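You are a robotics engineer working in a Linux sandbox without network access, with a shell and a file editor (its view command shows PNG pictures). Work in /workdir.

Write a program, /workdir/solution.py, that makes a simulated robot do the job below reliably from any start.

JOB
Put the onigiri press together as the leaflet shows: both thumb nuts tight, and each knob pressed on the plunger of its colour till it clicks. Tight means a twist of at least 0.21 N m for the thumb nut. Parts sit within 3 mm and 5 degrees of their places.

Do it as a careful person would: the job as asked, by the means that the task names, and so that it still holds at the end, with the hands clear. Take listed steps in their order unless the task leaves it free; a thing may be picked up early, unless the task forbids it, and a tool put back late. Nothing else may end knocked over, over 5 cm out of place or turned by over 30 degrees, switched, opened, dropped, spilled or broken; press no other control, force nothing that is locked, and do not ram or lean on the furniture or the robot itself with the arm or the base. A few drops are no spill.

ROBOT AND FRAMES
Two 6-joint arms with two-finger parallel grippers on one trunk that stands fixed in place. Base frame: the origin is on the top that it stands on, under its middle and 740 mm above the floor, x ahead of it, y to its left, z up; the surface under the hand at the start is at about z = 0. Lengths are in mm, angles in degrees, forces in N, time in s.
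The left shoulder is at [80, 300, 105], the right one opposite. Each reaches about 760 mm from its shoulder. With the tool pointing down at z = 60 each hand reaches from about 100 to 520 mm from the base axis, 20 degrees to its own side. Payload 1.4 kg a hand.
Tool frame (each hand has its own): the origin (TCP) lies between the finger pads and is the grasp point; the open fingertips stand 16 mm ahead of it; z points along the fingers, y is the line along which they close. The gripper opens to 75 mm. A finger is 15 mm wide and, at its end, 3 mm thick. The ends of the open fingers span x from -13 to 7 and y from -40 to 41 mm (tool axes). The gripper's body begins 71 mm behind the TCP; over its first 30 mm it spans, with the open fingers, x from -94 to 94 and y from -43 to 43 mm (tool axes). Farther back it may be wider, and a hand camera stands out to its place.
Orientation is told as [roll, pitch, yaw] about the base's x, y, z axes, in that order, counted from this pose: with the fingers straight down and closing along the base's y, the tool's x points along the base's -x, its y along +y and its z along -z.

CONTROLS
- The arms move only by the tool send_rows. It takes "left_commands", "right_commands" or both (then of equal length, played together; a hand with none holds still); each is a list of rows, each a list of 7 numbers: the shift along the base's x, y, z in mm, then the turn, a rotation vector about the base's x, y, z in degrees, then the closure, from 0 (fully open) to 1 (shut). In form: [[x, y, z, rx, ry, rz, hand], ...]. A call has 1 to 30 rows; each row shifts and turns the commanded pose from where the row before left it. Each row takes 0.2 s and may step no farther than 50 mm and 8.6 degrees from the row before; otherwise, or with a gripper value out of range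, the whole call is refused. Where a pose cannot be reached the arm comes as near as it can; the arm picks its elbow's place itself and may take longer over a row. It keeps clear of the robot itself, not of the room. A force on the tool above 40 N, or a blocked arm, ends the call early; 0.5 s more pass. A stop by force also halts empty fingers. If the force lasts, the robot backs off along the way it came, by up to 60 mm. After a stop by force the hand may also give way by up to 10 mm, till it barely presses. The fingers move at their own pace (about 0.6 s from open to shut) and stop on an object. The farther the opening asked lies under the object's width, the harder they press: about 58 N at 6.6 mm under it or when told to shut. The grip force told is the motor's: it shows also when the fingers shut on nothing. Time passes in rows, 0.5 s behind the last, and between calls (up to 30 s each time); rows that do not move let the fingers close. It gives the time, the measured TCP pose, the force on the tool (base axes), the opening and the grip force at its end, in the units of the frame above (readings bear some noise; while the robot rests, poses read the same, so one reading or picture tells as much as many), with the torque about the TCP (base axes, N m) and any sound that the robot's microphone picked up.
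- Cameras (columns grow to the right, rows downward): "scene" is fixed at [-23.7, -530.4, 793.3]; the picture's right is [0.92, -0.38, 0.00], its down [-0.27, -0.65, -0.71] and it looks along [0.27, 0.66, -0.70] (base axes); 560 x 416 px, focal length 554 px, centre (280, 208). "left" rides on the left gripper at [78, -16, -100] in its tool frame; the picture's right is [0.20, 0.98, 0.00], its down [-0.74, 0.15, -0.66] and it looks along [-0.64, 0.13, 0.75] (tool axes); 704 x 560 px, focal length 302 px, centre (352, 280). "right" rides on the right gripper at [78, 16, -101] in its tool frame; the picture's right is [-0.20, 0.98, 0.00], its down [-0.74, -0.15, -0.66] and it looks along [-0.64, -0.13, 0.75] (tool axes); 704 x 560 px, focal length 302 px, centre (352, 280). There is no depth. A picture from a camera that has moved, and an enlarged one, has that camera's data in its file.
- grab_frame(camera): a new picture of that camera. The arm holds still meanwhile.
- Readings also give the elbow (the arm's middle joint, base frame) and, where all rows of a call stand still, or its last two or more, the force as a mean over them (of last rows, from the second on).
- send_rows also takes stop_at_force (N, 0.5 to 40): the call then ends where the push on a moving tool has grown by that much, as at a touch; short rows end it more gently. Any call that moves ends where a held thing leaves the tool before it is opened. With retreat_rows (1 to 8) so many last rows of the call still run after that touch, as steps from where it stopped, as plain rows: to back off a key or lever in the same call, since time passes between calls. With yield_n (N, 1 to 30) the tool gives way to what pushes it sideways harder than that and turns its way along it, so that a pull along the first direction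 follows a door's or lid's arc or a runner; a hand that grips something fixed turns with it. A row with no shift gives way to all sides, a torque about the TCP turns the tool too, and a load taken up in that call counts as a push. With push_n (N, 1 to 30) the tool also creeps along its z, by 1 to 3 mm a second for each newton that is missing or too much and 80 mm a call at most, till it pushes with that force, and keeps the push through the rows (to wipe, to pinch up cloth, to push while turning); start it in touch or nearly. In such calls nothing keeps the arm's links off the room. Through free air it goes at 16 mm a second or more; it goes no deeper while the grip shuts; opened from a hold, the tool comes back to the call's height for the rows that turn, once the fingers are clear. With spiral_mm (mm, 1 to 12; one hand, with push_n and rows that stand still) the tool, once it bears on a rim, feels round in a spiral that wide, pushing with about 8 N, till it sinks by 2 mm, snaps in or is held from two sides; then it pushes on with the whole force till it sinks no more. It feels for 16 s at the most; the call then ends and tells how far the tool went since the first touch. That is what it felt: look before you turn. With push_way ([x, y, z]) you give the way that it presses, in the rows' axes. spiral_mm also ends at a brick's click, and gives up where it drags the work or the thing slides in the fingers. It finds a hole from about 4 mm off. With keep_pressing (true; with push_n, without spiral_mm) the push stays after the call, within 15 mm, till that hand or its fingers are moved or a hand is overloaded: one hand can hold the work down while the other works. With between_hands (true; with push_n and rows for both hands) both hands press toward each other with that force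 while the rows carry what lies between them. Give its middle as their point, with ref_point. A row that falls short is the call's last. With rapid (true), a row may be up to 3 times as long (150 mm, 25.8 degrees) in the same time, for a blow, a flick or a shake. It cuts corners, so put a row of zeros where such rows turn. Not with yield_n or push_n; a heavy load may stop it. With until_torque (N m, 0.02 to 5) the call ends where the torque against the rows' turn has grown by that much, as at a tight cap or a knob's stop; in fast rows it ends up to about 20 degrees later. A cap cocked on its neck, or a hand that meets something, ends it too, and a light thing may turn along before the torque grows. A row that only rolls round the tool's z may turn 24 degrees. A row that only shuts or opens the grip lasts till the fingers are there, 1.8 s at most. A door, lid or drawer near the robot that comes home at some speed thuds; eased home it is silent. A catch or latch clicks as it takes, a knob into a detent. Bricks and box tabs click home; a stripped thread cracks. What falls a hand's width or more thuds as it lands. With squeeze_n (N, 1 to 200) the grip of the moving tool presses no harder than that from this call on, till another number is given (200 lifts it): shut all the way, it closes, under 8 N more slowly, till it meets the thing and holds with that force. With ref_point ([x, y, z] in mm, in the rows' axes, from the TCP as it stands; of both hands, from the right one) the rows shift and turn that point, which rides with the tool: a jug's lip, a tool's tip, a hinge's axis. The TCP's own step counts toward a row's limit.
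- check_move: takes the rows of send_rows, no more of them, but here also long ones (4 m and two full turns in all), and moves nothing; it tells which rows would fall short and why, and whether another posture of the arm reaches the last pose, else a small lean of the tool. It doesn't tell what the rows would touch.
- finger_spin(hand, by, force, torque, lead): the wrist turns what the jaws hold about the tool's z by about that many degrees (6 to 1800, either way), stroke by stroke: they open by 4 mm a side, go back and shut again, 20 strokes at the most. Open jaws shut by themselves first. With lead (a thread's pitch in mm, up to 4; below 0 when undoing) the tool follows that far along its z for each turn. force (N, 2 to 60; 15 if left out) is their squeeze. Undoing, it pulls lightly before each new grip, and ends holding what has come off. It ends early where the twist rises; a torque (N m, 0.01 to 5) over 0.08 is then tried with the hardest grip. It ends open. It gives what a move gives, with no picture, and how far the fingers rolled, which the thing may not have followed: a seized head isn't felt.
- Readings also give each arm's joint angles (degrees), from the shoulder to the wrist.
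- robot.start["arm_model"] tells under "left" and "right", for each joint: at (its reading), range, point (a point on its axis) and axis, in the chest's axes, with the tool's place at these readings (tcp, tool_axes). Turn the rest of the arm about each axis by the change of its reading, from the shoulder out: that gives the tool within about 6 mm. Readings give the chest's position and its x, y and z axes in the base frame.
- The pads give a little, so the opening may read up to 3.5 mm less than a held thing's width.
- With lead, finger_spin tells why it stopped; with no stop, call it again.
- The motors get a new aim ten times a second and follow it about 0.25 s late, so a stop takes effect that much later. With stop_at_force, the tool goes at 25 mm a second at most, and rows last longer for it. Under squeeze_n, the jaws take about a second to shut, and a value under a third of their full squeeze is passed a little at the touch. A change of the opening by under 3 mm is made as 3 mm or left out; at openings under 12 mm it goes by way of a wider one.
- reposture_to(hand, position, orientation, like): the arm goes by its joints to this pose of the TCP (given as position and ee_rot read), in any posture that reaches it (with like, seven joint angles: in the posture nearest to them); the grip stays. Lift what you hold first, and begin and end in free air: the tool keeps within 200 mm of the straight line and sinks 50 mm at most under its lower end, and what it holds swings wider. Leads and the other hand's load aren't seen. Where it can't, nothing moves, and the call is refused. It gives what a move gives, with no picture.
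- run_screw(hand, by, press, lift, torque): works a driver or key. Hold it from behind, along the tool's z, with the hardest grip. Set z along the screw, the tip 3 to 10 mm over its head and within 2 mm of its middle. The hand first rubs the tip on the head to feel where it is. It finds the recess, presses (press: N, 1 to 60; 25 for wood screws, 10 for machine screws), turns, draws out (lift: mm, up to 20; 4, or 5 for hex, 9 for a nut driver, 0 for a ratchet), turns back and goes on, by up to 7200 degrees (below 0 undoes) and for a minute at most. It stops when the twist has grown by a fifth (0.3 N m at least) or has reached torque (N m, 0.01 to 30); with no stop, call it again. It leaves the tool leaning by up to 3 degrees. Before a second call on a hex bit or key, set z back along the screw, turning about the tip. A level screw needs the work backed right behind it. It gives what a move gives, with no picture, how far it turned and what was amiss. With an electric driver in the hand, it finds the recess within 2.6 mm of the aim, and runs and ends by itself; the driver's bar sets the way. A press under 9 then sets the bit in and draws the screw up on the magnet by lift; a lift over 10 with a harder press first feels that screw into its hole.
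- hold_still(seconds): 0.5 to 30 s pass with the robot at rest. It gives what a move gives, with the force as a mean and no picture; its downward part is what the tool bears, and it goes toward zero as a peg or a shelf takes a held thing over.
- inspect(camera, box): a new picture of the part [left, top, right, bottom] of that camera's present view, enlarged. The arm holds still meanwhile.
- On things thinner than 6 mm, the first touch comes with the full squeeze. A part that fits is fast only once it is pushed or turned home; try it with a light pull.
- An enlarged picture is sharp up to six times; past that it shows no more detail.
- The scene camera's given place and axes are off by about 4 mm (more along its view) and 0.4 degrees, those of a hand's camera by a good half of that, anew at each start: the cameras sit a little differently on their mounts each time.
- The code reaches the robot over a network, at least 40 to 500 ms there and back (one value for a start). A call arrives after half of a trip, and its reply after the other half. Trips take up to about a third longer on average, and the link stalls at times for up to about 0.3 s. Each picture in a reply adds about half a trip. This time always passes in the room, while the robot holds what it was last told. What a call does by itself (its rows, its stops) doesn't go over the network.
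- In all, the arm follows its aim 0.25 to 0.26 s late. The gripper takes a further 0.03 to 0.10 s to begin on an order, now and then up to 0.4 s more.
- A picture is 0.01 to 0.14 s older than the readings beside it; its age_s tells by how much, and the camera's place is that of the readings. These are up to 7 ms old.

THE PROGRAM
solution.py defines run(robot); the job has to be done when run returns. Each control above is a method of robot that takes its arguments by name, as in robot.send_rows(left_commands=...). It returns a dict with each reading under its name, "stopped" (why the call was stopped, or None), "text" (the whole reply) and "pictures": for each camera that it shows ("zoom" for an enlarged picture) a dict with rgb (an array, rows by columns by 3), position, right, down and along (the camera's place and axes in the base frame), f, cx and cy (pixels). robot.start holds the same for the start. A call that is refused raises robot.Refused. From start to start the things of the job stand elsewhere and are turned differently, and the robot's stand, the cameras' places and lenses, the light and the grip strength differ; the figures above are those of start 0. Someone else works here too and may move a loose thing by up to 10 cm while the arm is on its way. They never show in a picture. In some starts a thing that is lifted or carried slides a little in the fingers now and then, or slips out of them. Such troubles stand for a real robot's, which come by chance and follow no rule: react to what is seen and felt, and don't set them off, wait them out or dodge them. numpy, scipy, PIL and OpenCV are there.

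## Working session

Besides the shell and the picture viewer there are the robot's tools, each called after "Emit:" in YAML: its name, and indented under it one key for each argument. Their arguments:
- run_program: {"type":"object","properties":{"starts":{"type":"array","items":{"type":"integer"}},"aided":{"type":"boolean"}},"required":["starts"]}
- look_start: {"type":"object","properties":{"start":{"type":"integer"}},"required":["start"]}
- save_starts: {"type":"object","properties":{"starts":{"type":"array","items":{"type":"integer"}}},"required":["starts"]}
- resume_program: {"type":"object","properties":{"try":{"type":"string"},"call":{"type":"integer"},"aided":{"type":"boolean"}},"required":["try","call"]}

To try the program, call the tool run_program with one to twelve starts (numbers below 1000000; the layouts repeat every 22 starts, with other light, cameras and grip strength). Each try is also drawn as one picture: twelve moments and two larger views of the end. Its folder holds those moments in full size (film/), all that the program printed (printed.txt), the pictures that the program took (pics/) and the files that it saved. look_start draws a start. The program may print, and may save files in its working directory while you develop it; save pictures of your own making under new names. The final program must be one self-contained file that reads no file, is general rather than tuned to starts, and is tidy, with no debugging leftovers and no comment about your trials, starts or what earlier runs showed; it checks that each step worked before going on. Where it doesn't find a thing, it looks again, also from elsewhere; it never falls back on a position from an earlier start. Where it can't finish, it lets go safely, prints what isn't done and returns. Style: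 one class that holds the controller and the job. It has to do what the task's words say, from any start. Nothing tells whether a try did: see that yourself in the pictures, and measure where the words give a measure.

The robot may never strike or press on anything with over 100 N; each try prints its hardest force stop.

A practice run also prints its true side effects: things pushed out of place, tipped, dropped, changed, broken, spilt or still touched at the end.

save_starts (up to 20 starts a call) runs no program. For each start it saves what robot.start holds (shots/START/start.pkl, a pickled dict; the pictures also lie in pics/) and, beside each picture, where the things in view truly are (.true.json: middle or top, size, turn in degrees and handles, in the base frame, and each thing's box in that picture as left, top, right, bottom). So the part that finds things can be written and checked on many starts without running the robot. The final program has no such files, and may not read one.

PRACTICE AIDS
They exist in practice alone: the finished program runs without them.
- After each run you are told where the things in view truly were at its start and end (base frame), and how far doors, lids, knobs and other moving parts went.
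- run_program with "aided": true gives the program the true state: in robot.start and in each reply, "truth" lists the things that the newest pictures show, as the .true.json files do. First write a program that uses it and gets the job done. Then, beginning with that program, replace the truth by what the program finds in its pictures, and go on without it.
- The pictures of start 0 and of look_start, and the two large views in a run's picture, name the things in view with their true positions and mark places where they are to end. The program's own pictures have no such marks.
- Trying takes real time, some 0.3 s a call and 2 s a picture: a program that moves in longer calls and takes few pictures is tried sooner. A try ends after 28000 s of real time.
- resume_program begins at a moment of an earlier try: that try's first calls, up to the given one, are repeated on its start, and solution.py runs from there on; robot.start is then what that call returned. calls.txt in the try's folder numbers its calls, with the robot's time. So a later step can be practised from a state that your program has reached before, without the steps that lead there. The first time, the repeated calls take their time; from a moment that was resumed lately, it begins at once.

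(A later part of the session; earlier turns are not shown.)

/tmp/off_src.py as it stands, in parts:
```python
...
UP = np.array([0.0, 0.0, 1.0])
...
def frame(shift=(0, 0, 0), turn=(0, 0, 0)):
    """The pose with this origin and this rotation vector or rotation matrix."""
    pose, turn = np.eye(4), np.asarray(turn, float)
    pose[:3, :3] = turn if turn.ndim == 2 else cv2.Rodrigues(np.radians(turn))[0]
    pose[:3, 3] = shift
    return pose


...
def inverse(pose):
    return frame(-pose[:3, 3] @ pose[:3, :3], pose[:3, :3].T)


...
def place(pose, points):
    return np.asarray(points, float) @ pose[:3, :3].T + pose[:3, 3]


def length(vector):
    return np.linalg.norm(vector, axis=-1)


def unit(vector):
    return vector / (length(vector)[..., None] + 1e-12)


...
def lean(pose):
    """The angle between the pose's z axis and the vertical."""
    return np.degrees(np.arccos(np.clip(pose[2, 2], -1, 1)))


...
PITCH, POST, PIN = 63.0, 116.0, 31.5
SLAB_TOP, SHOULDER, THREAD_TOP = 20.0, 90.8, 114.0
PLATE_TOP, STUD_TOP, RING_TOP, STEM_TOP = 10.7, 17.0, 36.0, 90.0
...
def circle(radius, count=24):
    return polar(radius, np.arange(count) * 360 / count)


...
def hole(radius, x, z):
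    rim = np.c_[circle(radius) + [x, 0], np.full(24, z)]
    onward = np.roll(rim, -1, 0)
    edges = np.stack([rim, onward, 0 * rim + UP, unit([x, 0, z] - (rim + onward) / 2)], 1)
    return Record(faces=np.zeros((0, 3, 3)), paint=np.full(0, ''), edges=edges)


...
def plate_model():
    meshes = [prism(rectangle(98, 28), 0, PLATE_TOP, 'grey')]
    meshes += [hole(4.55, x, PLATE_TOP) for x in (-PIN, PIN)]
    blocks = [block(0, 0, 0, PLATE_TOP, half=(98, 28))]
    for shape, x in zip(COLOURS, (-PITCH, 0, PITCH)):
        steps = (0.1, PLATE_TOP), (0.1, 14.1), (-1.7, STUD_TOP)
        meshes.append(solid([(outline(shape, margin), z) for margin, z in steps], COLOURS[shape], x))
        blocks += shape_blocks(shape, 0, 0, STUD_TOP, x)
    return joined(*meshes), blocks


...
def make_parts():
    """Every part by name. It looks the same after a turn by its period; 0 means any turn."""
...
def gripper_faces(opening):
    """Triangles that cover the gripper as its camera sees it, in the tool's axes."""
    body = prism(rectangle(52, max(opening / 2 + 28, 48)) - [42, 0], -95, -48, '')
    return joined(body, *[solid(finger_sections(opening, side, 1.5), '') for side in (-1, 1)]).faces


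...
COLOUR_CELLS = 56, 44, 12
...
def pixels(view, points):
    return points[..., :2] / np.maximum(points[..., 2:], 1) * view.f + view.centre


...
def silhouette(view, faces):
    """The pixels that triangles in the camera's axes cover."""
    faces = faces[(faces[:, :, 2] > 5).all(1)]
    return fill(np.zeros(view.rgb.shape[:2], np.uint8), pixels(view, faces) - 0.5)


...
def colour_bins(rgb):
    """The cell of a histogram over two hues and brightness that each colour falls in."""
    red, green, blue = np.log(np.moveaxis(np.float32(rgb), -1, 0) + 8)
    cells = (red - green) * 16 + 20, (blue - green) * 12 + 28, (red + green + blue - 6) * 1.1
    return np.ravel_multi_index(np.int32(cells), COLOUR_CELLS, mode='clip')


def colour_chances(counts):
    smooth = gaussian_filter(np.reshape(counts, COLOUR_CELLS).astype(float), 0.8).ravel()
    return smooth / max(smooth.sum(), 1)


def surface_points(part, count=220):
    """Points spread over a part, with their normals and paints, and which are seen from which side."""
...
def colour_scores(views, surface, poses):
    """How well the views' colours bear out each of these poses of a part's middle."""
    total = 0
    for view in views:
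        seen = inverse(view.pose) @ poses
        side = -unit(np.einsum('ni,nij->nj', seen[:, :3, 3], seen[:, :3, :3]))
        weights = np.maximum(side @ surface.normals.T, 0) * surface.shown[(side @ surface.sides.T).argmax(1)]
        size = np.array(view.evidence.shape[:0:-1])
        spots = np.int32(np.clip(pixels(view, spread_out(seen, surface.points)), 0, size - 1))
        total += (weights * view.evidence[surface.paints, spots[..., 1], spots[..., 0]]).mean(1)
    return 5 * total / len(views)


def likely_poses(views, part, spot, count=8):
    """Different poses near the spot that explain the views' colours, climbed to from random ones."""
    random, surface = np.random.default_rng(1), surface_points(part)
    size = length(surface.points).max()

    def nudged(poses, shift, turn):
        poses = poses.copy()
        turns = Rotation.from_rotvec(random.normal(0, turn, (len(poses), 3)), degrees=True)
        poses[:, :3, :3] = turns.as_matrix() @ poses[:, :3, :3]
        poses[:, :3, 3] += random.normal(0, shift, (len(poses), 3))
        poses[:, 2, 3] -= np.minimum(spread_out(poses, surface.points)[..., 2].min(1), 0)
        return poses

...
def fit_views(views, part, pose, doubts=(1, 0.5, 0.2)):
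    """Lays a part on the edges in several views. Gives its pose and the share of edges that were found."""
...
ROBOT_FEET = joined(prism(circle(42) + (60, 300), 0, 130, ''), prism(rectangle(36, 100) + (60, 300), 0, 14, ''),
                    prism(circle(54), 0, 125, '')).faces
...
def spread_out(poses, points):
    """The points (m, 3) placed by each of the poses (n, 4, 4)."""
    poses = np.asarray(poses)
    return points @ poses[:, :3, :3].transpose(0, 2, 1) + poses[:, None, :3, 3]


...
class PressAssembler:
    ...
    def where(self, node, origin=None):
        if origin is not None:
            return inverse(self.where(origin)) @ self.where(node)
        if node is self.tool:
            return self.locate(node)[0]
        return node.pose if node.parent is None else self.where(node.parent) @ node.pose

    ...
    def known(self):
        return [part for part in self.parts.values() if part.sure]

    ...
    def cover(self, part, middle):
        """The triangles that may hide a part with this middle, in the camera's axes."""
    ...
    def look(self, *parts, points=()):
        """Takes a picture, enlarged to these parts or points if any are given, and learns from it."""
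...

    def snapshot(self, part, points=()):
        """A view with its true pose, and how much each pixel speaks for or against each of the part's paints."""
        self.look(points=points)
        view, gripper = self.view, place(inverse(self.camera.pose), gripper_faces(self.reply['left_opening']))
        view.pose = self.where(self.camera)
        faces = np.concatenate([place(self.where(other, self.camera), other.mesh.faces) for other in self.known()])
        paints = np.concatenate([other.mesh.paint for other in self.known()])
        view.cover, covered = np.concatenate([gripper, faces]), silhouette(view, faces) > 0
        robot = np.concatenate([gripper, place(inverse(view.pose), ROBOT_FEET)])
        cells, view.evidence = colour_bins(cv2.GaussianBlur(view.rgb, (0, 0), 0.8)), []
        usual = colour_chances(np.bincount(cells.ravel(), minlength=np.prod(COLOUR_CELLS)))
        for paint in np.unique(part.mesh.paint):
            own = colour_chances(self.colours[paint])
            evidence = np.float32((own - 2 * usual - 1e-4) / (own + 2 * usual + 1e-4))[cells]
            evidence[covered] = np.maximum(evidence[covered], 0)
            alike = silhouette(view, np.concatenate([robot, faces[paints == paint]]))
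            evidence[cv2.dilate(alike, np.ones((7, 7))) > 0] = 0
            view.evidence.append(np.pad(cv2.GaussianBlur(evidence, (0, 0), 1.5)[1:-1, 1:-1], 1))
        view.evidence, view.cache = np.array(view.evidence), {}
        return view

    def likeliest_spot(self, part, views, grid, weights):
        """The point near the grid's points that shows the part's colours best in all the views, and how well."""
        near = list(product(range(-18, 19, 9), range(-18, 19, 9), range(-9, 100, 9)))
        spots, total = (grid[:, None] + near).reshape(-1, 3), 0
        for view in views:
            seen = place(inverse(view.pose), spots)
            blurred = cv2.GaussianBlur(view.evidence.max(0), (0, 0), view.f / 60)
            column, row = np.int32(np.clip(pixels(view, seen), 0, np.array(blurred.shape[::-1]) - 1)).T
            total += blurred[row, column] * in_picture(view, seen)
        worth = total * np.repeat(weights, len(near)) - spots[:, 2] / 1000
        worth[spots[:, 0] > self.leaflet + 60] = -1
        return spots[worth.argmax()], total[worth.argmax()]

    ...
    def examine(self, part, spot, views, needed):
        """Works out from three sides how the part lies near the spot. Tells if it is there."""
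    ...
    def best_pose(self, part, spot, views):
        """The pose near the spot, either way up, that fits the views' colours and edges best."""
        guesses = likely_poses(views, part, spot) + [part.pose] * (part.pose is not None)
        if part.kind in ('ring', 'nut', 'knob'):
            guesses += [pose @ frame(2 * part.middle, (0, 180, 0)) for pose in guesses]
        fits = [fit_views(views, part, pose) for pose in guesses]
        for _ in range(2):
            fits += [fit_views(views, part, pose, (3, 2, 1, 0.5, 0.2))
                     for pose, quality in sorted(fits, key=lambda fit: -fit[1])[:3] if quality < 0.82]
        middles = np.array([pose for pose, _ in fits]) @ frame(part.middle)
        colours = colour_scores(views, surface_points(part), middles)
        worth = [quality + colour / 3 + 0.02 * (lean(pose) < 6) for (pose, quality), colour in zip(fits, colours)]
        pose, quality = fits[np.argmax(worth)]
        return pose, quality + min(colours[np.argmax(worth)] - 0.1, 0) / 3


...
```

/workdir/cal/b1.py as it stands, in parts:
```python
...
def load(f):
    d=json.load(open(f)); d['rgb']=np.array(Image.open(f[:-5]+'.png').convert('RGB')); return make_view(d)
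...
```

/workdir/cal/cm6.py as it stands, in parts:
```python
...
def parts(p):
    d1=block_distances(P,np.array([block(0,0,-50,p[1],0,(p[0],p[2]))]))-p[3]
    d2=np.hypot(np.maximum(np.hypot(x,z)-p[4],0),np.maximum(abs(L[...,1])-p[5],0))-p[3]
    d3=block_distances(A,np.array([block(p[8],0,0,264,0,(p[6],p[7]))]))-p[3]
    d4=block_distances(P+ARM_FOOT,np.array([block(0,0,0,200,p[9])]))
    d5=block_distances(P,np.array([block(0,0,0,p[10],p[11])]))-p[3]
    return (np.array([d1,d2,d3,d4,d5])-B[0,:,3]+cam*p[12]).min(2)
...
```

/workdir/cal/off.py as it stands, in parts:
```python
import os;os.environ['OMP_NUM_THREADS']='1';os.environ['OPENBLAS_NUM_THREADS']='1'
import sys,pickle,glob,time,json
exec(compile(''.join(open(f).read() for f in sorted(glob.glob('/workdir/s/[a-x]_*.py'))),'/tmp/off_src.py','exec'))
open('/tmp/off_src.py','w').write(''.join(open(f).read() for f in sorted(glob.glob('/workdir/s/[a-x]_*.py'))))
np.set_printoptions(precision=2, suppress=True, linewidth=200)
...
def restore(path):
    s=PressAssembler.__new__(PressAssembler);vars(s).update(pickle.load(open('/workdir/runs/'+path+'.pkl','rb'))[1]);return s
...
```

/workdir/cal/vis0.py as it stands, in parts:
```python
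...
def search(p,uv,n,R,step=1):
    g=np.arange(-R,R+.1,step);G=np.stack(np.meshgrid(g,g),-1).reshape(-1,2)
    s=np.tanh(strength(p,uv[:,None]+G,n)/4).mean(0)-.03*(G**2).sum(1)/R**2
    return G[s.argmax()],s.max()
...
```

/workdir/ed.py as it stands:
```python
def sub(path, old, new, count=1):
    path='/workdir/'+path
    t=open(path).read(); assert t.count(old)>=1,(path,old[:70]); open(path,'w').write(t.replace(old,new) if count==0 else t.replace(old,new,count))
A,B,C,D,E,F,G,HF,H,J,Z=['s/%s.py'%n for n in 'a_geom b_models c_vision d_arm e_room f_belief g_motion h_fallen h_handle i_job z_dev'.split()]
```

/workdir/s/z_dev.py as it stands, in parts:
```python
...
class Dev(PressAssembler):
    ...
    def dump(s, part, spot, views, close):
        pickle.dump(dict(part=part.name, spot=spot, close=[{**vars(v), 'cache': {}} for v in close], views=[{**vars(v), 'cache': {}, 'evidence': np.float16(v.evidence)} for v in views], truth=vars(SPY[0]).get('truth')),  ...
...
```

View /tmp/m.png

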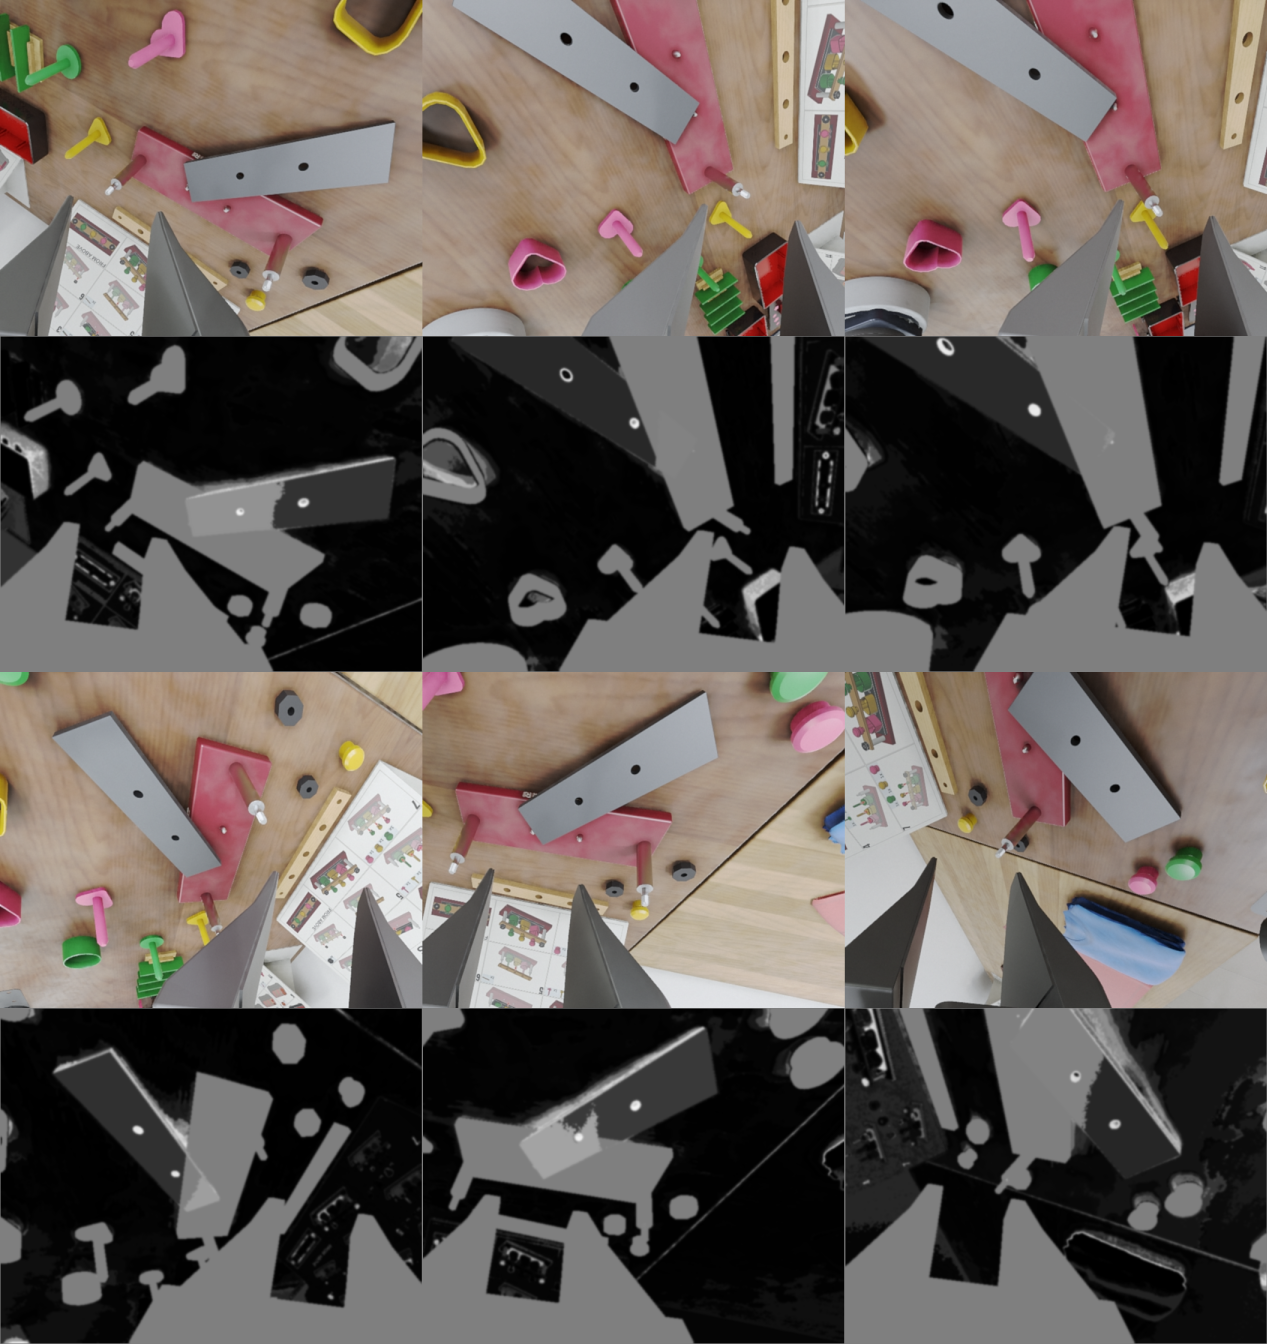

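```bash
cd /workdir; cp -r s s_bak3; for d in runs/03[7-9]_* runs/04[0-5]_*; do n=$(ls $d/examine*.pkl 2>/dev/null | wc -l); [ $n -gt 0 ] && echo -n "${d#runs/}:$n "; done; echo; head -50 cal/r4.py; cat cal/p4.py | head -30; df -h /workdir | tail -1
```

```text
037_start200:6 037_start201:3 037_start202:5 037_start203:15 038_start201:25 039_start204:1 039_start205:1 039_start207:1 039_start208:1 039_start209:1 039_start210:1 039_start211:1 041_start212:1 041_start214:3 041_start215:22 041_start216:8 041_start217:14 042_start215:4 042_start218:11 042_start219:26 042_start220:12 042_start222:9 042_start223:133 044_start219:11 044_start221:12 044_start223:7 044_start225:3 044_start226:2 
from mock import *
for k,name in((3,'green knob'),(16,'second thumb nut')):
    a=mock(k);p=a.parts[name]
    for q in a.steps():
        if q is p: break
        a.assume(q,a.base,inverse(a.where(a.base))@a.seat(q),ON_TABLE)
    ways=grips(p);picks=a.where(p)@np.array([w.pose for w in ways]);hov=a.backed_off(picks,p)
    ok=np.isfinite(a.strain(picks)+a.strain(hov)+a.strain(flat(z=8)@picks));rows=[]
    for i in np.flatnonzero(ok):
        o=ways[i].width+12;ko=keepout([hov[i],picks[i],flat(z=8)@picks[i]],o)
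        P=[hov[i],picks[i]];B=gripper_balls(o);pts=np.concatenate([place(T,B[:,:3]) for T in P]);d=block_distances(pts,ROBOT_BLOCKS)-np.r_[B[:,3],B[:,3]]
        rows.append([min(ko.min()+4,a.room_along(hov[i],picks[i],o,p)),ways[i].tilt,heading(picks[i]@frame(turn=DOWN)),*ko,a.room_along(hov[i],picks[i],o,p),d.min(),*B[d.argmin()%len(B),:3]])
    rows=np.array(rows);print(six(a.where(p)));print(rows[np.argsort(-rows[:,0])[:6]].round())
from off import *
def diag(a,p,rise):
    ways=grips(p);holds=np.array([w.pose for w in ways]);picks=a.where(p)@holds;hov=a.backed_off(picks,p)
    ok=np.isfinite(a.strain(picks)+a.strain(hov)+a.strain(flat(z=8)@picks))
    rooms=np.array([max(a.room_along(hov[i],picks[i],o,p) for o in (min(ways[i].width+24,75),ways[i].width+12)) if ok[i] else -99 for i in range(len(ways))])
    put=a.put_costs(ways,a.seats(p),rise).min(0)
    print(p.name,six(a.where(p)),'leaflet',a.leaflet,'reach',ok.sum(),'room>4',(rooms>4).sum(),'put ok',(np.isfinite(put)&(rooms>4)).sum())
    for i in np.argsort(-rooms)[:5]: print('  ',round(rooms[i],1),ways[i].tilt,ways[i].jaws[:2,3],motor_angles(picks[[i]],a.errors)[0].round(),put[i].round(1))
    print('   near',[(q.name,q.sure,round(length((a.where(q)-a.where(p))[:2,3]))) for q in a.parts.values() if q is not p and q.pose is not None and length((a.where(q)-a.where(p))[:2,3])<160])
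if __name__=='__main__':
    a=restore('025_start18/round_plunger');diag(a,a.bar,49)
    a=restore('025_start16/first_thumb_nut');diag(a,a.parts['second thumb nut'],16)
    a=restore('025_start3/error');print(a.tool.joints,a.clearances([a.where(a.tool)],a.balls()),[a.raised(a.where(a.tool),h,a.balls()) for h in (105,135,165)])
    for p in a.parts.values(): print(p.name,a.where(p)[:3,3],end='; ')
/dev/vda        252G   26G   56G  32% /
```

```bash
cd /workdir/cal; cat > u2.py <<'E'
from off import *
a=restore('046_start305/survey'); d=pickle.load(open('../runs/046_start305/examine84.pkl','rb'))
own=a.colours['grey'].reshape(COLOUR_CELLS); print('n',own.sum(),'bright',own.sum((0,1))/own.sum(), 'rg',np.flatnonzero(own.sum((1,2))>own.sum()*.03),'bg',np.flatnonzero(own.sum((0,2))>own.sum()*.03))
for p in ('pink','green','yellow','wood'): o=a.colours[p].reshape(COLOUR_CELLS); print(p,o.sum(),o.sum((0,1))/o.sum())
v=d['close'][0]; cells=colour_bins(cv2.GaussianBlur(v['rgb'],(0,0),.8)); usual=colour_chances(np.bincount(cells.ravel(),minlength=own.size))
for y,x in ((120,160),(170,200),(250,280),(300,310)):
    c=cells[y,x]; print(v['rgb'][y,x],np.unravel_index(c,COLOUR_CELLS),'own %.4f usual %.4f'%(colour_chances(own)[c],usual[c]), 'wide %.4f'%(gaussian_filter(own,(.8,.8,2)).ravel()[c]/own.sum()))
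E
python3 u2.py
```

```text
n 1905.0 bright [0.   0.   0.   0.01 0.03 0.1  0.09 0.24 0.47 0.06 0.   0.  ] rg [19 20 21 22 23] bg [26 27 28]
pink 14.0 [0.   0.   0.   0.   0.   0.   0.   0.   0.14 0.29 0.57 0.  ]
green 610.0 [0.   0.   0.   0.   0.   0.07 0.06 0.07 0.15 0.55 0.09 0.  ]
yellow 1191.0 [0.   0.   0.   0.01 0.04 0.03 0.07 0.14 0.17 0.29 0.25 0.  ]
wood 600.0 [0.   0.   0.   0.   0.01 0.   0.01 0.01 0.08 0.19 0.7  0.  ]
[157 162 167] (np.int64(19), np.int64(28), np.int64(10)) own 0.0053 usual 0.0188 wide 0.0188
[160 166 170] (np.int64(19), np.int64(28), np.int64(10)) own 0.0053 usual 0.0188 wide 0.0188
[152 158 162] (np.int64(19), np.int64(28), np.int64(10)) own 0.0053 usual 0.0188 wide 0.0188
[144 150 154] (np.int64(19), np.int64(28), np.int64(10)) own 0.0053 usual 0.0188 wide 0.0188
```

```bash
cd /workdir/cal; cat > u3.py <<'E'
from off import *
import re
def cases():
    out=[]
    for r in sorted(glob.glob('../runs/03[7-9]_*')+glob.glob('../runs/04[0-5]_*')):
        ex=sorted(int(re.search(r'examine(\d+)',f)[1]) for f in glob.glob(r+'/examine*.pkl')); fo=sorted(int(re.search(r'found_(\d+)',f)[1]) for f in glob.glob(r+'/found_*.pkl'))
        used={}
        for n in ex:
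            later=[m for m in fo if m>=n]
            if not later: continue
            d=pickle.load(open(r+'/examine%d.pkl'%n,'rb')); th=d.get('truth') or []; th=th['things'] if isinstance(th,dict) else th
            T=[t['centre'] for t in th if t['name'].split()[-2:]==d['part'].split()[-2:]]
            T=[c for c in T if length((c-d['spot'])[:2])<(110 if d['part'][-3:] in('ate','bar') else 55)]
            key=(d['part'],bool(T)); used[key]=used.get(key,0)+1
            if used[key]<=(3 if T else 1): out.append((r[8:],n,'found_%d'%later[0],T[0] if T else None))
    out+=[('046_start305',n,'survey',[292,245,22]) for n in (72,84,98,106,114,122,164,176,214,226)]
    return out
if __name__=='__main__':
    c=cases(); pickle.dump(c,open('cases.pkl','wb')); print(len(c),sum(x[3] is not None for x in c))
E
python3 u3.py
cat > u4.py <<'E'
from off import *
V=sys.argv[1]; half=int(sys.argv[2])
def chances(counts,s):
    smooth = gaussian_filter(np.reshape(counts, COLOUR_CELLS).astype(float), (0.8,0.8,s)).ravel()
    return smooth / max(smooth.sum(), 1)
def weigh(self,view,part):
    s,mask={'old':(0.8,0),'new':(1.8,1)}[V]
    gripper=view.cover[:len(gripper_faces(75))]
    faces = np.concatenate([place(inverse(view.pose)@self.where(other), other.mesh.faces) for other in self.known()])
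    paints = np.concatenate([other.mesh.paint for other in self.known()])
    covered=silhouette(view, faces) > 0
    robot = np.concatenate([gripper, place(inverse(view.pose), ROBOT_FEET)])
    cells, view.evidence = colour_bins(cv2.GaussianBlur(view.rgb, (0, 0), 0.8)), []
    usual = chances(np.bincount(cells[silhouette(view,robot)==0] if mask else cells.ravel(), minlength=np.prod(COLOUR_CELLS)),s)
    for paint in np.unique(part.mesh.paint):
        own = chances(self.colours[paint],s)
        evidence = np.float32((own - 2 * usual - 1e-4) / (own + 2 * usual + 1e-4))[cells]
        evidence[covered] = np.maximum(evidence[covered], 0)
        alike = silhouette(view, np.concatenate([robot, faces[paints == paint]]))
        evidence[cv2.dilate(alike, np.ones((7, 7))) > 0] = 0
        view.evidence.append(np.pad(cv2.GaussianBlur(evidence, (0, 0), 1.5)[1:-1, 1:-1], 1))
    view.evidence, view.cache = np.array(view.evidence), {}
res={}
for run,n,ck,T in pickle.load(open('cases.pkl','rb'))[half::2]:
    if len(sys.argv)>3 and sys.argv[3] not in run: continue
    a=restore(run+'/'+ck); d=pickle.load(open('../runs/%s/examine%d.pkl'%(run,n),'rb')); p=a.parts[d['part']]; p.sure=False;p.pose=None;p.parent=None
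    p.mesh=make_parts()[p.name].mesh
    close=[Record(**v) for v in d['close']]; views=[Record(**v) for v in d['views']]
    for v in close+views: weigh(a,v,p) if V!='src' else a.weigh(v,p)
    around=np.array([(*d['spot'][:2]+step,15) for step in product((-45,0,45),repeat=2)])
    spot,sup=a.likeliest_spot(p,views+close,around,np.ones(9))
    pose,q=a.best_pose(p,spot,close); err=None if T is None else length(place(pose,p.middle)-T)
    res[run,n]=(p.name,sup,q,err,lean(pose))
    if len(sys.argv)>3: print(n,spot,res[run,n],place(pose,p.middle),flush=True)
pickle.dump(res,open('/tmp/ex_%s_%d.pkl'%(V,half),'wb'))
E
for v in old new; do (python3 u4.py $v 0 305 > /tmp/a0 2>&1 & python3 u4.py $v 1 305 > /tmp/a1 2>&1; wait); cat /tmp/a0 /tmp/a1 | sed 's/np.float[0-9]*//g; s/\(\.[0-9][0-9]\)[0-9]*/\1/g'; done
```

```text
159 141
84 [362. 280.  24.] ('mould plate', (1.13), (0.34), (61.66), (167.55)) [348.7  228.96   3.84]
106 [335. 307.   6.] ('mould plate', (1.56), (0.13), (115.05), (9.40)) [382.91 174.55  18.84]
122 [335. 307.  24.] ('mould plate', (2.16), (0.27), (98.91), (98.06)) [365.38 198.27  69.09]
176 [335. 253.   6.] ('mould plate', (1.45), (0.18), (96.55), (2.72)) [381.6  209.35  17.04]
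226 [353. 226.  51.] ('mould plate', (1.06), (0.22), (77.43), (0.60)) [353.23 198.65  12.12]
72 [380. 127.  24.] ('mould plate', (0.69), (0.19), (128.34), (7.44)) [383.66 155.46  14.76]
98 [335. 289.  24.] ('mould plate', (1.92), (0.18), (88.34), (9.42)) [378.63 227.76  23.5 ]
114 [353. 172.   6.] ('mould plate', (1.01), (0.22), (68.91), (177.42)) [352.25 213.56  10.55]
164 [344. 253.  33.] ('mould plate', (1.92), (0.13), (75.79), (9.65)) [351.46 198.56  14.82]
214 [362. 253.   6.] ('mould plate', (1.45), (0.16), (105.62), (8.35)) [383.03 191.54  18.41]
84 [344. 316.  15.] ('mould plate', (1.36), (0.30), (61.83), (167.23)) [348.71 228.88   3.36]
106 [335. 307.   6.] ('mould plate', (1.82), (0.24), (123.58), (2.12)) [383.92 162.56  16.77]
122 [335. 307.  15.] ('mould plate', (2.44), (0.63), (10.25), (168.27)) [286.3  236.65  20.33]
176 [344. 253.  42.] ('mould plate', (1.61), (0.20), (125.23), (4.11)) [385.04 161.6   13.59]
226 [353. 226.  51.] ('mould plate', (1.52), (0.31), (75.84), (8.16)) [353.67 202.73   9.29]
72 [353. 100.   6.] ('mould plate', (1.00), (0.47), (47.88), (172.98)) [315.03 203.37  27.45]
98 [335. 289.  24.] ('mould plate', (2.22), (0.13), (90.35), (166.25)) [352.2  179.27   7.18]
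114 [308. 217.  51.] ('mould plate', (2.04), (0.62), (10.11), (168.36)) [286.66 236.49  20.79]
164 [344. 253.  33.] ('mould plate', (2.39), (0.15), (85.71), (8.13)) [374.86 224.04  28.51]
214 [362. 253.   6.] ('mould plate', (1.63), (0.18), (115.28), (5.78)) [383.82 175.32  19.68]
```

```bash
cd /workdir; python3 - <<'E'
from ed import *
s=open(HF).read()
a=s.index("    def snapshot("); b=s.index("    def likeliest_spot(")
s=s[:a]+'''    def snapshot(self, part, points=()):
        """A view with its true pose and the triangles that may hide the part."""
        self.look(points=points)
        view, gripper = self.view, place(inverse(self.camera.pose), gripper_faces(self.reply['left_opening']))
        view.pose, view.cover, view.cache = self.where(self.camera), gripper, {}
        self.weigh(view, part)
        return view

    def weigh(self, view, part):
        """Works out how much each pixel speaks for or against each of the part's paints."""
        faces = np.concatenate([place(self.where(other), other.mesh.faces) for other in self.known()])
        paints = np.concatenate([other.mesh.paint for other in self.known()])
        tops, faces = faces[..., 2].max(1), place(inverse(view.pose), faces)
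        view.tops = np.max([height * silhouette(view, faces[tops > height]) for height in (1, 17, 32, 100)], 0)
        robot = np.concatenate([view.cover, place(inverse(view.pose), ROBOT_FEET)])
        cells, evidence = colour_bins(cv2.GaussianBlur(view.rgb, (0, 0), 0.8)), []
        usual = colour_chances(np.bincount(cells[silhouette(view, robot) == 0], minlength=np.prod(COLOUR_CELLS)))
        for paint in np.unique(part.mesh.paint):
            own = colour_chances(self.colours[paint])
            votes = np.float32((own - 2 * usual - 1e-4) / (own + 2 * usual + 1e-4))[cells]
            alike = silhouette(view, np.concatenate([robot, faces[paints == paint]]))
            votes[cv2.dilate(alike, np.ones((7, 7))) > 0] = 0
            evidence.append(np.pad(cv2.GaussianBlur(votes, (0, 0), 1.5)[1:-1, 1:-1], 1))
        view.evidence, view.cover = np.array(evidence), np.concatenate([view.cover, faces])

'''+s[b:]
s=s.replace("""            blurred = cv2.GaussianBlur(view.evidence.max(0), (0, 0), view.f / 60)
""","""            votes = np.maximum(view.evidence.max(0), np.float32(view.tops > 0) - 1)
            blurred = cv2.GaussianBlur(votes, (0, 0), view.f / 60)
""")
s=s.replace("likely_poses(views, part, spot) +","likely_poses(views, part, spot, self.where(self.base)) +")
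open(HF,'w').write(s)
sub(C,"""        spots = np.int32(np.clip(pixels(view, spread_out(seen, surface.points)), 0, size - 1))
        total += (weights * view.evidence[surface.paints, spots[..., 1], spots[..., 0]]).mean(1)
""","""        column, row = np.int32(np.clip(pixels(view, spread_out(seen, surface.points)), 0, size - 1)).transpose(2, 0, 1)
        votes = view.evidence[surface.paints, row, column]
        total += (weights * np.where(heights < view.tops[row, column], np.maximum(votes, 0), votes)).mean(1)
""")
sub(C,'''    """How well the views' colours bear out each of these poses of a part's middle."""
    total = 0
''','''    """How well the views' colours bear out each of these poses of a part's middle. Taller things may hide it."""
    total, heights = 0, np.maximum(spread_out(poses, surface.points)[..., 2], 0)
''')
sub(C,"def likely_poses(views, part, spot, count=8):","def likely_poses(views, part, spot, base, count=8):")
sub(C,"""        poses[:, 2, 3] -= np.minimum(spread_out(poses, surface.points)[..., 2].min(1), 0)
""","""        points = spread_out(inverse(base) @ poses, surface.points)
        floor = (SLAB_TOP - 2) * (abs(points[..., :2]) < (130, 39)).all(-1)
        poses[:, 2, 3] -= np.minimum((points[..., 2] - floor).min(1), 0)
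""")
sub(C,"gaussian_filter(np.reshape(counts, COLOUR_CELLS).astype(float), 0.8)","gaussian_filter(np.reshape(counts, COLOUR_CELLS).astype(float), (0.8, 0.8, 1.8))")
sub(B,"""    meshes += [hole(4.55, x, PLATE_TOP) for x in (-PIN, PIN)]
""","""    meshes += [hole(4.55, x, z) for x in (-PIN, PIN) for z in (0, PLATE_TOP)]
""")
sub(B,"""    rim = np.c_[circle(radius) + [x, 0], np.full(24, z)]
    onward = np.roll(rim, -1, 0)
    edges = np.stack([rim, onward, 0 * rim + UP, unit([x, 0, z] - (rim + onward) / 2)], 1)
""","""    \"\"\"The rim of a hole in an upper face or, at height 0, in the underside.\"\"\"
    rim = np.c_[circle(radius) + [x, 0], np.full(24, z)]
    onward = np.roll(rim, -1, 0)
    edges = np.stack([rim, onward, 0 * rim + (UP if z else -UP), unit([x, 0, z] - (rim + onward) / 2)], 1)
""")
E
cd cal; cp off.py off_old.py; sed -i "s#/workdir/s/#/workdir/s_bak3/#g" off_old.py
python3 - <<'E'
s=open('u4.py').read()
s=s.replace("from off import *\n","import sys\nexec('from %s import *'%('off_old' if sys.argv[1]=='old' else 'off'))\n")
s=s.replace("    for v in close+views: weigh","    for v in close+views: v.cover=v.cover[:len(gripper_faces(75))] if V=='src' else v.cover\n    for v in close+views: weigh")
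open('u4.py','w').write(s)
E
for v in src; do (python3 u4.py $v 0 305 > /tmp/a0 2>&1 & python3 u4.py $v 1 305 > /tmp/a1 2>&1; wait); cat /tmp/a0 /tmp/a1 | sed 's/np.float[0-9]*//g; s/\(\.[0-9][0-9]\)[0-9]*/\1/g'; done
```

```text
84 [344. 316.  15.] ('mould plate', (1.13), (0.04), (235.49), (55.40)) [265.9  453.25 128.81]
106 [335. 307.   6.] ('mould plate', (1.60), (-0.03), (170.04), (65.67)) [163.73 330.72  93.51]
122 [335. 307.  15.] ('mould plate', (2.28), (0.65), (10.16), (168.24)) [286.4  236.66  20.47]
176 [344. 253.  42.] ('mould plate', (1.58), (-0.03), (177.76), (61.34)) [185.48 141.32 119.49]
226 [353. 226.  51.] ('mould plate', (1.40), (-0.03), (265.47), (4.57)) [365.05 260.86 276.73]
72 [371. 145.  42.] ('mould plate', (0.89), (-0.03), (229.19), (59.95)) [504.59 288.44  95.81]
98 [335. 289.  24.] ('mould plate', (2.07), (-0.03), (195.07), (63.28)) [146.82 341.99 109.  ]
114 [308. 217.  51.] ('mould plate', (2.04), (0.64), (9.97), (168.26)) [286.73 236.58  21.08]
164 [344. 253.  33.] ('mould plate', (2.32), (-0.03), (189.02), (160.33)) [122.91 282.24  97.87]
214 [362. 253.   6.] ('mould plate', (1.61), (-0.03), (176.09), (64.44)) [246.95 128.83 146.43]
```

```bash
cd /workdir/cal; cat > u5.py <<'E'
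from off import *
rows=[];a=restore('046_start305/survey');p=a.plate;p.sure=False;p.pose=None;p.mesh=make_parts()[p.name].mesh
T=None
for n in (122,84,106,72):
    d=pickle.load(open('../runs/046_start305/examine%s.pkl'%n,'rb')); close=[Record(**v) for v in d['close']]
    for v in close: v.cover=v.cover[:len(gripper_faces(75))]; a.weigh(v,p)
    if T is None: T,q=a.best_pose(p,d['spot'],close)
    sp=[np.int32(np.clip(pixels(v,place(inverse(v.pose)@T,[[-70,0,0],[0,0,0],[70,0,0]])),0,550)) for v in close]
    print(n,colour_scores(close,surface_points(p),(T@frame(p.middle))[None]),[v.evidence[1][s[:,1],s[:,0]] for v,s in zip(close,sp)],fit_views(close,p,T)[1])
    rows.append(np.hstack([cv2.cvtColor(np.uint8(127.5*(1+v.evidence[1])),cv2.COLOR_GRAY2BGR) for v in close]))
cv2.imwrite('/tmp/m.png',cv2.resize(np.vstack(rows),None,fx=.45,fy=.45,interpolation=cv2.INTER_AREA))
E
python3 u5.py
```

```text
122 [0.08] [array([-1.  , -0.32,  0.22], dtype=float32), array([-0.98, -1.  ,  0.63], dtype=float32), array([ 0.  , -0.23, -0.23], dtype=float32)] 0.6615650280385106
84 [-0.11] [array([ 0.07, -0.21, -0.21], dtype=float32), array([ 0.28, -0.09, -0.09], dtype=float32), array([ 0.01, -0.3 , -0.3 ], dtype=float32)] 0.7744324108727573
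106 [-0.33] [array([-0.41, -0.41, -0.41], dtype=float32), array([-0.39, -0.39, -0.39], dtype=float32), array([-0.07, -0.19, -0.19], dtype=float32)] 0.6228209251267005
72 [0.08] [array([0.35, 0.35, 0.03], dtype=float32), array([ 0.3 , -0.05,  0.  ], dtype=float32), array([-0.03, -0.03,  0.  ], dtype=float32)] 0.8016340183234419
```

View /tmp/m.png

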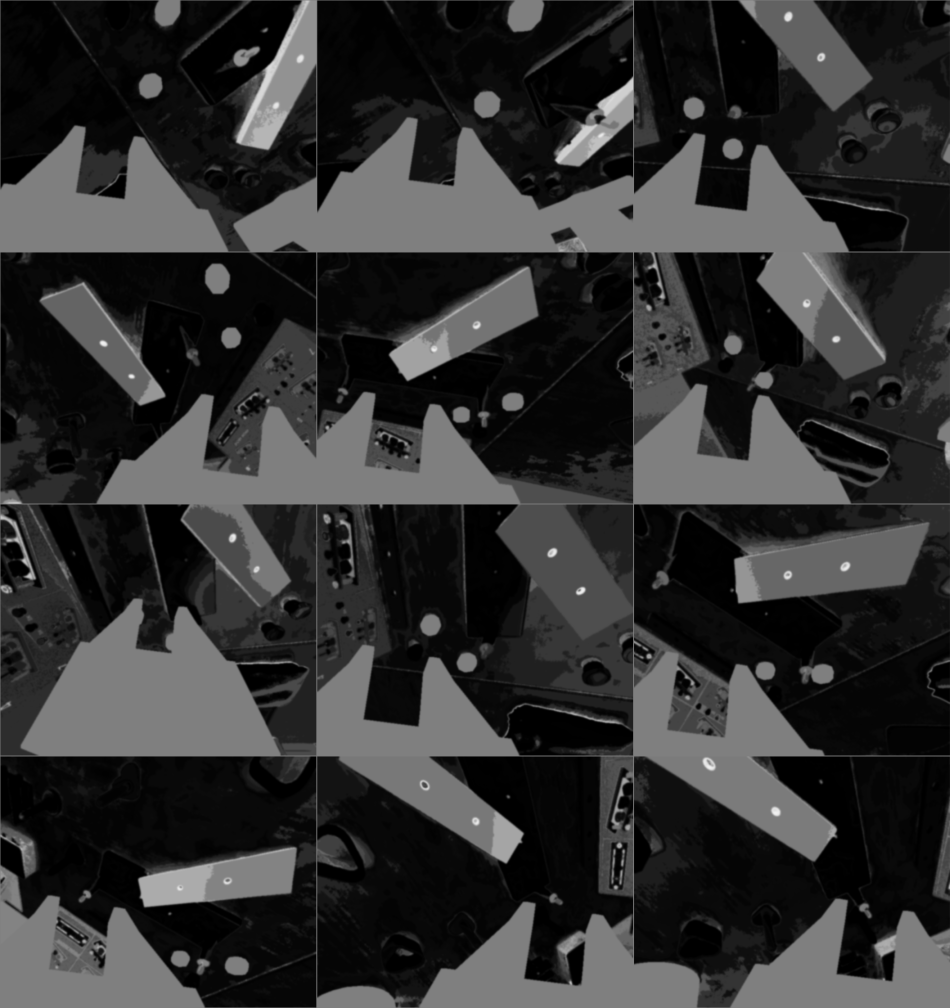

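```bash
cd /workdir; python3 - <<'E'
from ed import *
sub(HF,"""        usual = colour_chances(np.bincount(cells[silhouette(view, robot) == 0], minlength=np.prod(COLOUR_CELLS)))
""","""        counts = np.bincount(cells[silhouette(view, robot) == 0], minlength=np.prod(COLOUR_CELLS))
        usual = (0.6 if part is self.plate else 2) * colour_chances(counts) + 1e-4
""")
sub(HF,"(own - 2 * usual - 1e-4) / (own + 2 * usual + 1e-4)","(own - usual) / (own + usual)")
E
cd cal; for v in src; do (python3 u4.py $v 0 305 > /tmp/a0 2>&1 & python3 u4.py $v 1 305 > /tmp/a1 2>&1; wait); cat /tmp/a0 /tmp/a1 | sed 's/np.float[0-9]*//g; s/\(\.[0-9][0-9]\)[0-9]*/\1/g'; done
cat > u6.py <<'E'
import pickle,collections,sys
R={v:{**pickle.load(open('/tmp/ex_%s_0.pkl'%v,'rb')),**pickle.load(open('/tmp/ex_%s_1.pkl'%v,'rb'))} for v in ('old','src')}
def grade(r):
    n,sup,q,err,lean=r
    return 'ok' if q>.62 and err is not None and err<22 else 'FALSE' if q>.62 else 'miss' if err is not None else 'none'
for v in R: print(v,sorted(collections.Counter((r[0].split()[-1],grade(r)) for r in R[v].values()).items()))
for k in R['old']:
    o,n=R['old'][k],R['src'][k]
    if (grade(o)!=grade(n) or grade(n)=='ok' and abs(o[4]-n[4])>20) and '305' not in k[0]: print(k,o[0],*['%s s%.1f q%.2f e%.0f l%.0f |'%(grade(r),r[1],r[2],r[3] or -1,r[4]) for r in (o,n)])
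E
(for v in old src; do (python3 u4.py $v 0 > /tmp/a0 2>&1 & python3 u4.py $v 1 > /tmp/a1 2>&1; wait); done; echo done > /tmp/u4done) > /dev/null 2>&1 &
sleep 1
```

```text
84 [263. 262.  24.] ('mould plate', (3.12), (0.77), (10.81), (167.90)) [286.17 235.93  21.22]
106 [272. 253.  42.] ('mould plate', (3.43), (0.62), (10.26), (167.66)) [286.27 236.6   20.54]
122 [335. 307.  15.] ('mould plate', (3.13), (0.66), (10.15), (168.25)) [286.41 236.66  20.48]
176 [308. 217.  33.] ('mould plate', (3.32), (0.71), (9.81), (167.34)) [287.08 236.57  21.01]
226 [308. 217.  24.] ('mould plate', (2.98), (0.68), (14.58), (153.43)) [294.18 241.26   8.07]
72 [353. 181.   6.] ('mould plate', (2.81), (0.80), (10.15), (167.78)) [286.43 236.51  21.82]
98 [308. 226.  15.] ('mould plate', (3.97), (0.80), (10.60), (167.95)) [285.64 236.54  21.3 ]
114 [299. 190.   6.] ('mould plate', (4.99), (0.64), (10.08), (168.32)) [286.67 236.51  20.88]
164 [344. 253.  33.] ('mould plate', (3.72), (0.72), (9.74), (167.26)) [286.94 236.77  20.73]
214 [362. 253.   6.] ('mould plate', (2.38), (0.68), (10.07), (168.46)) [287.49 236.07  20.78]
```

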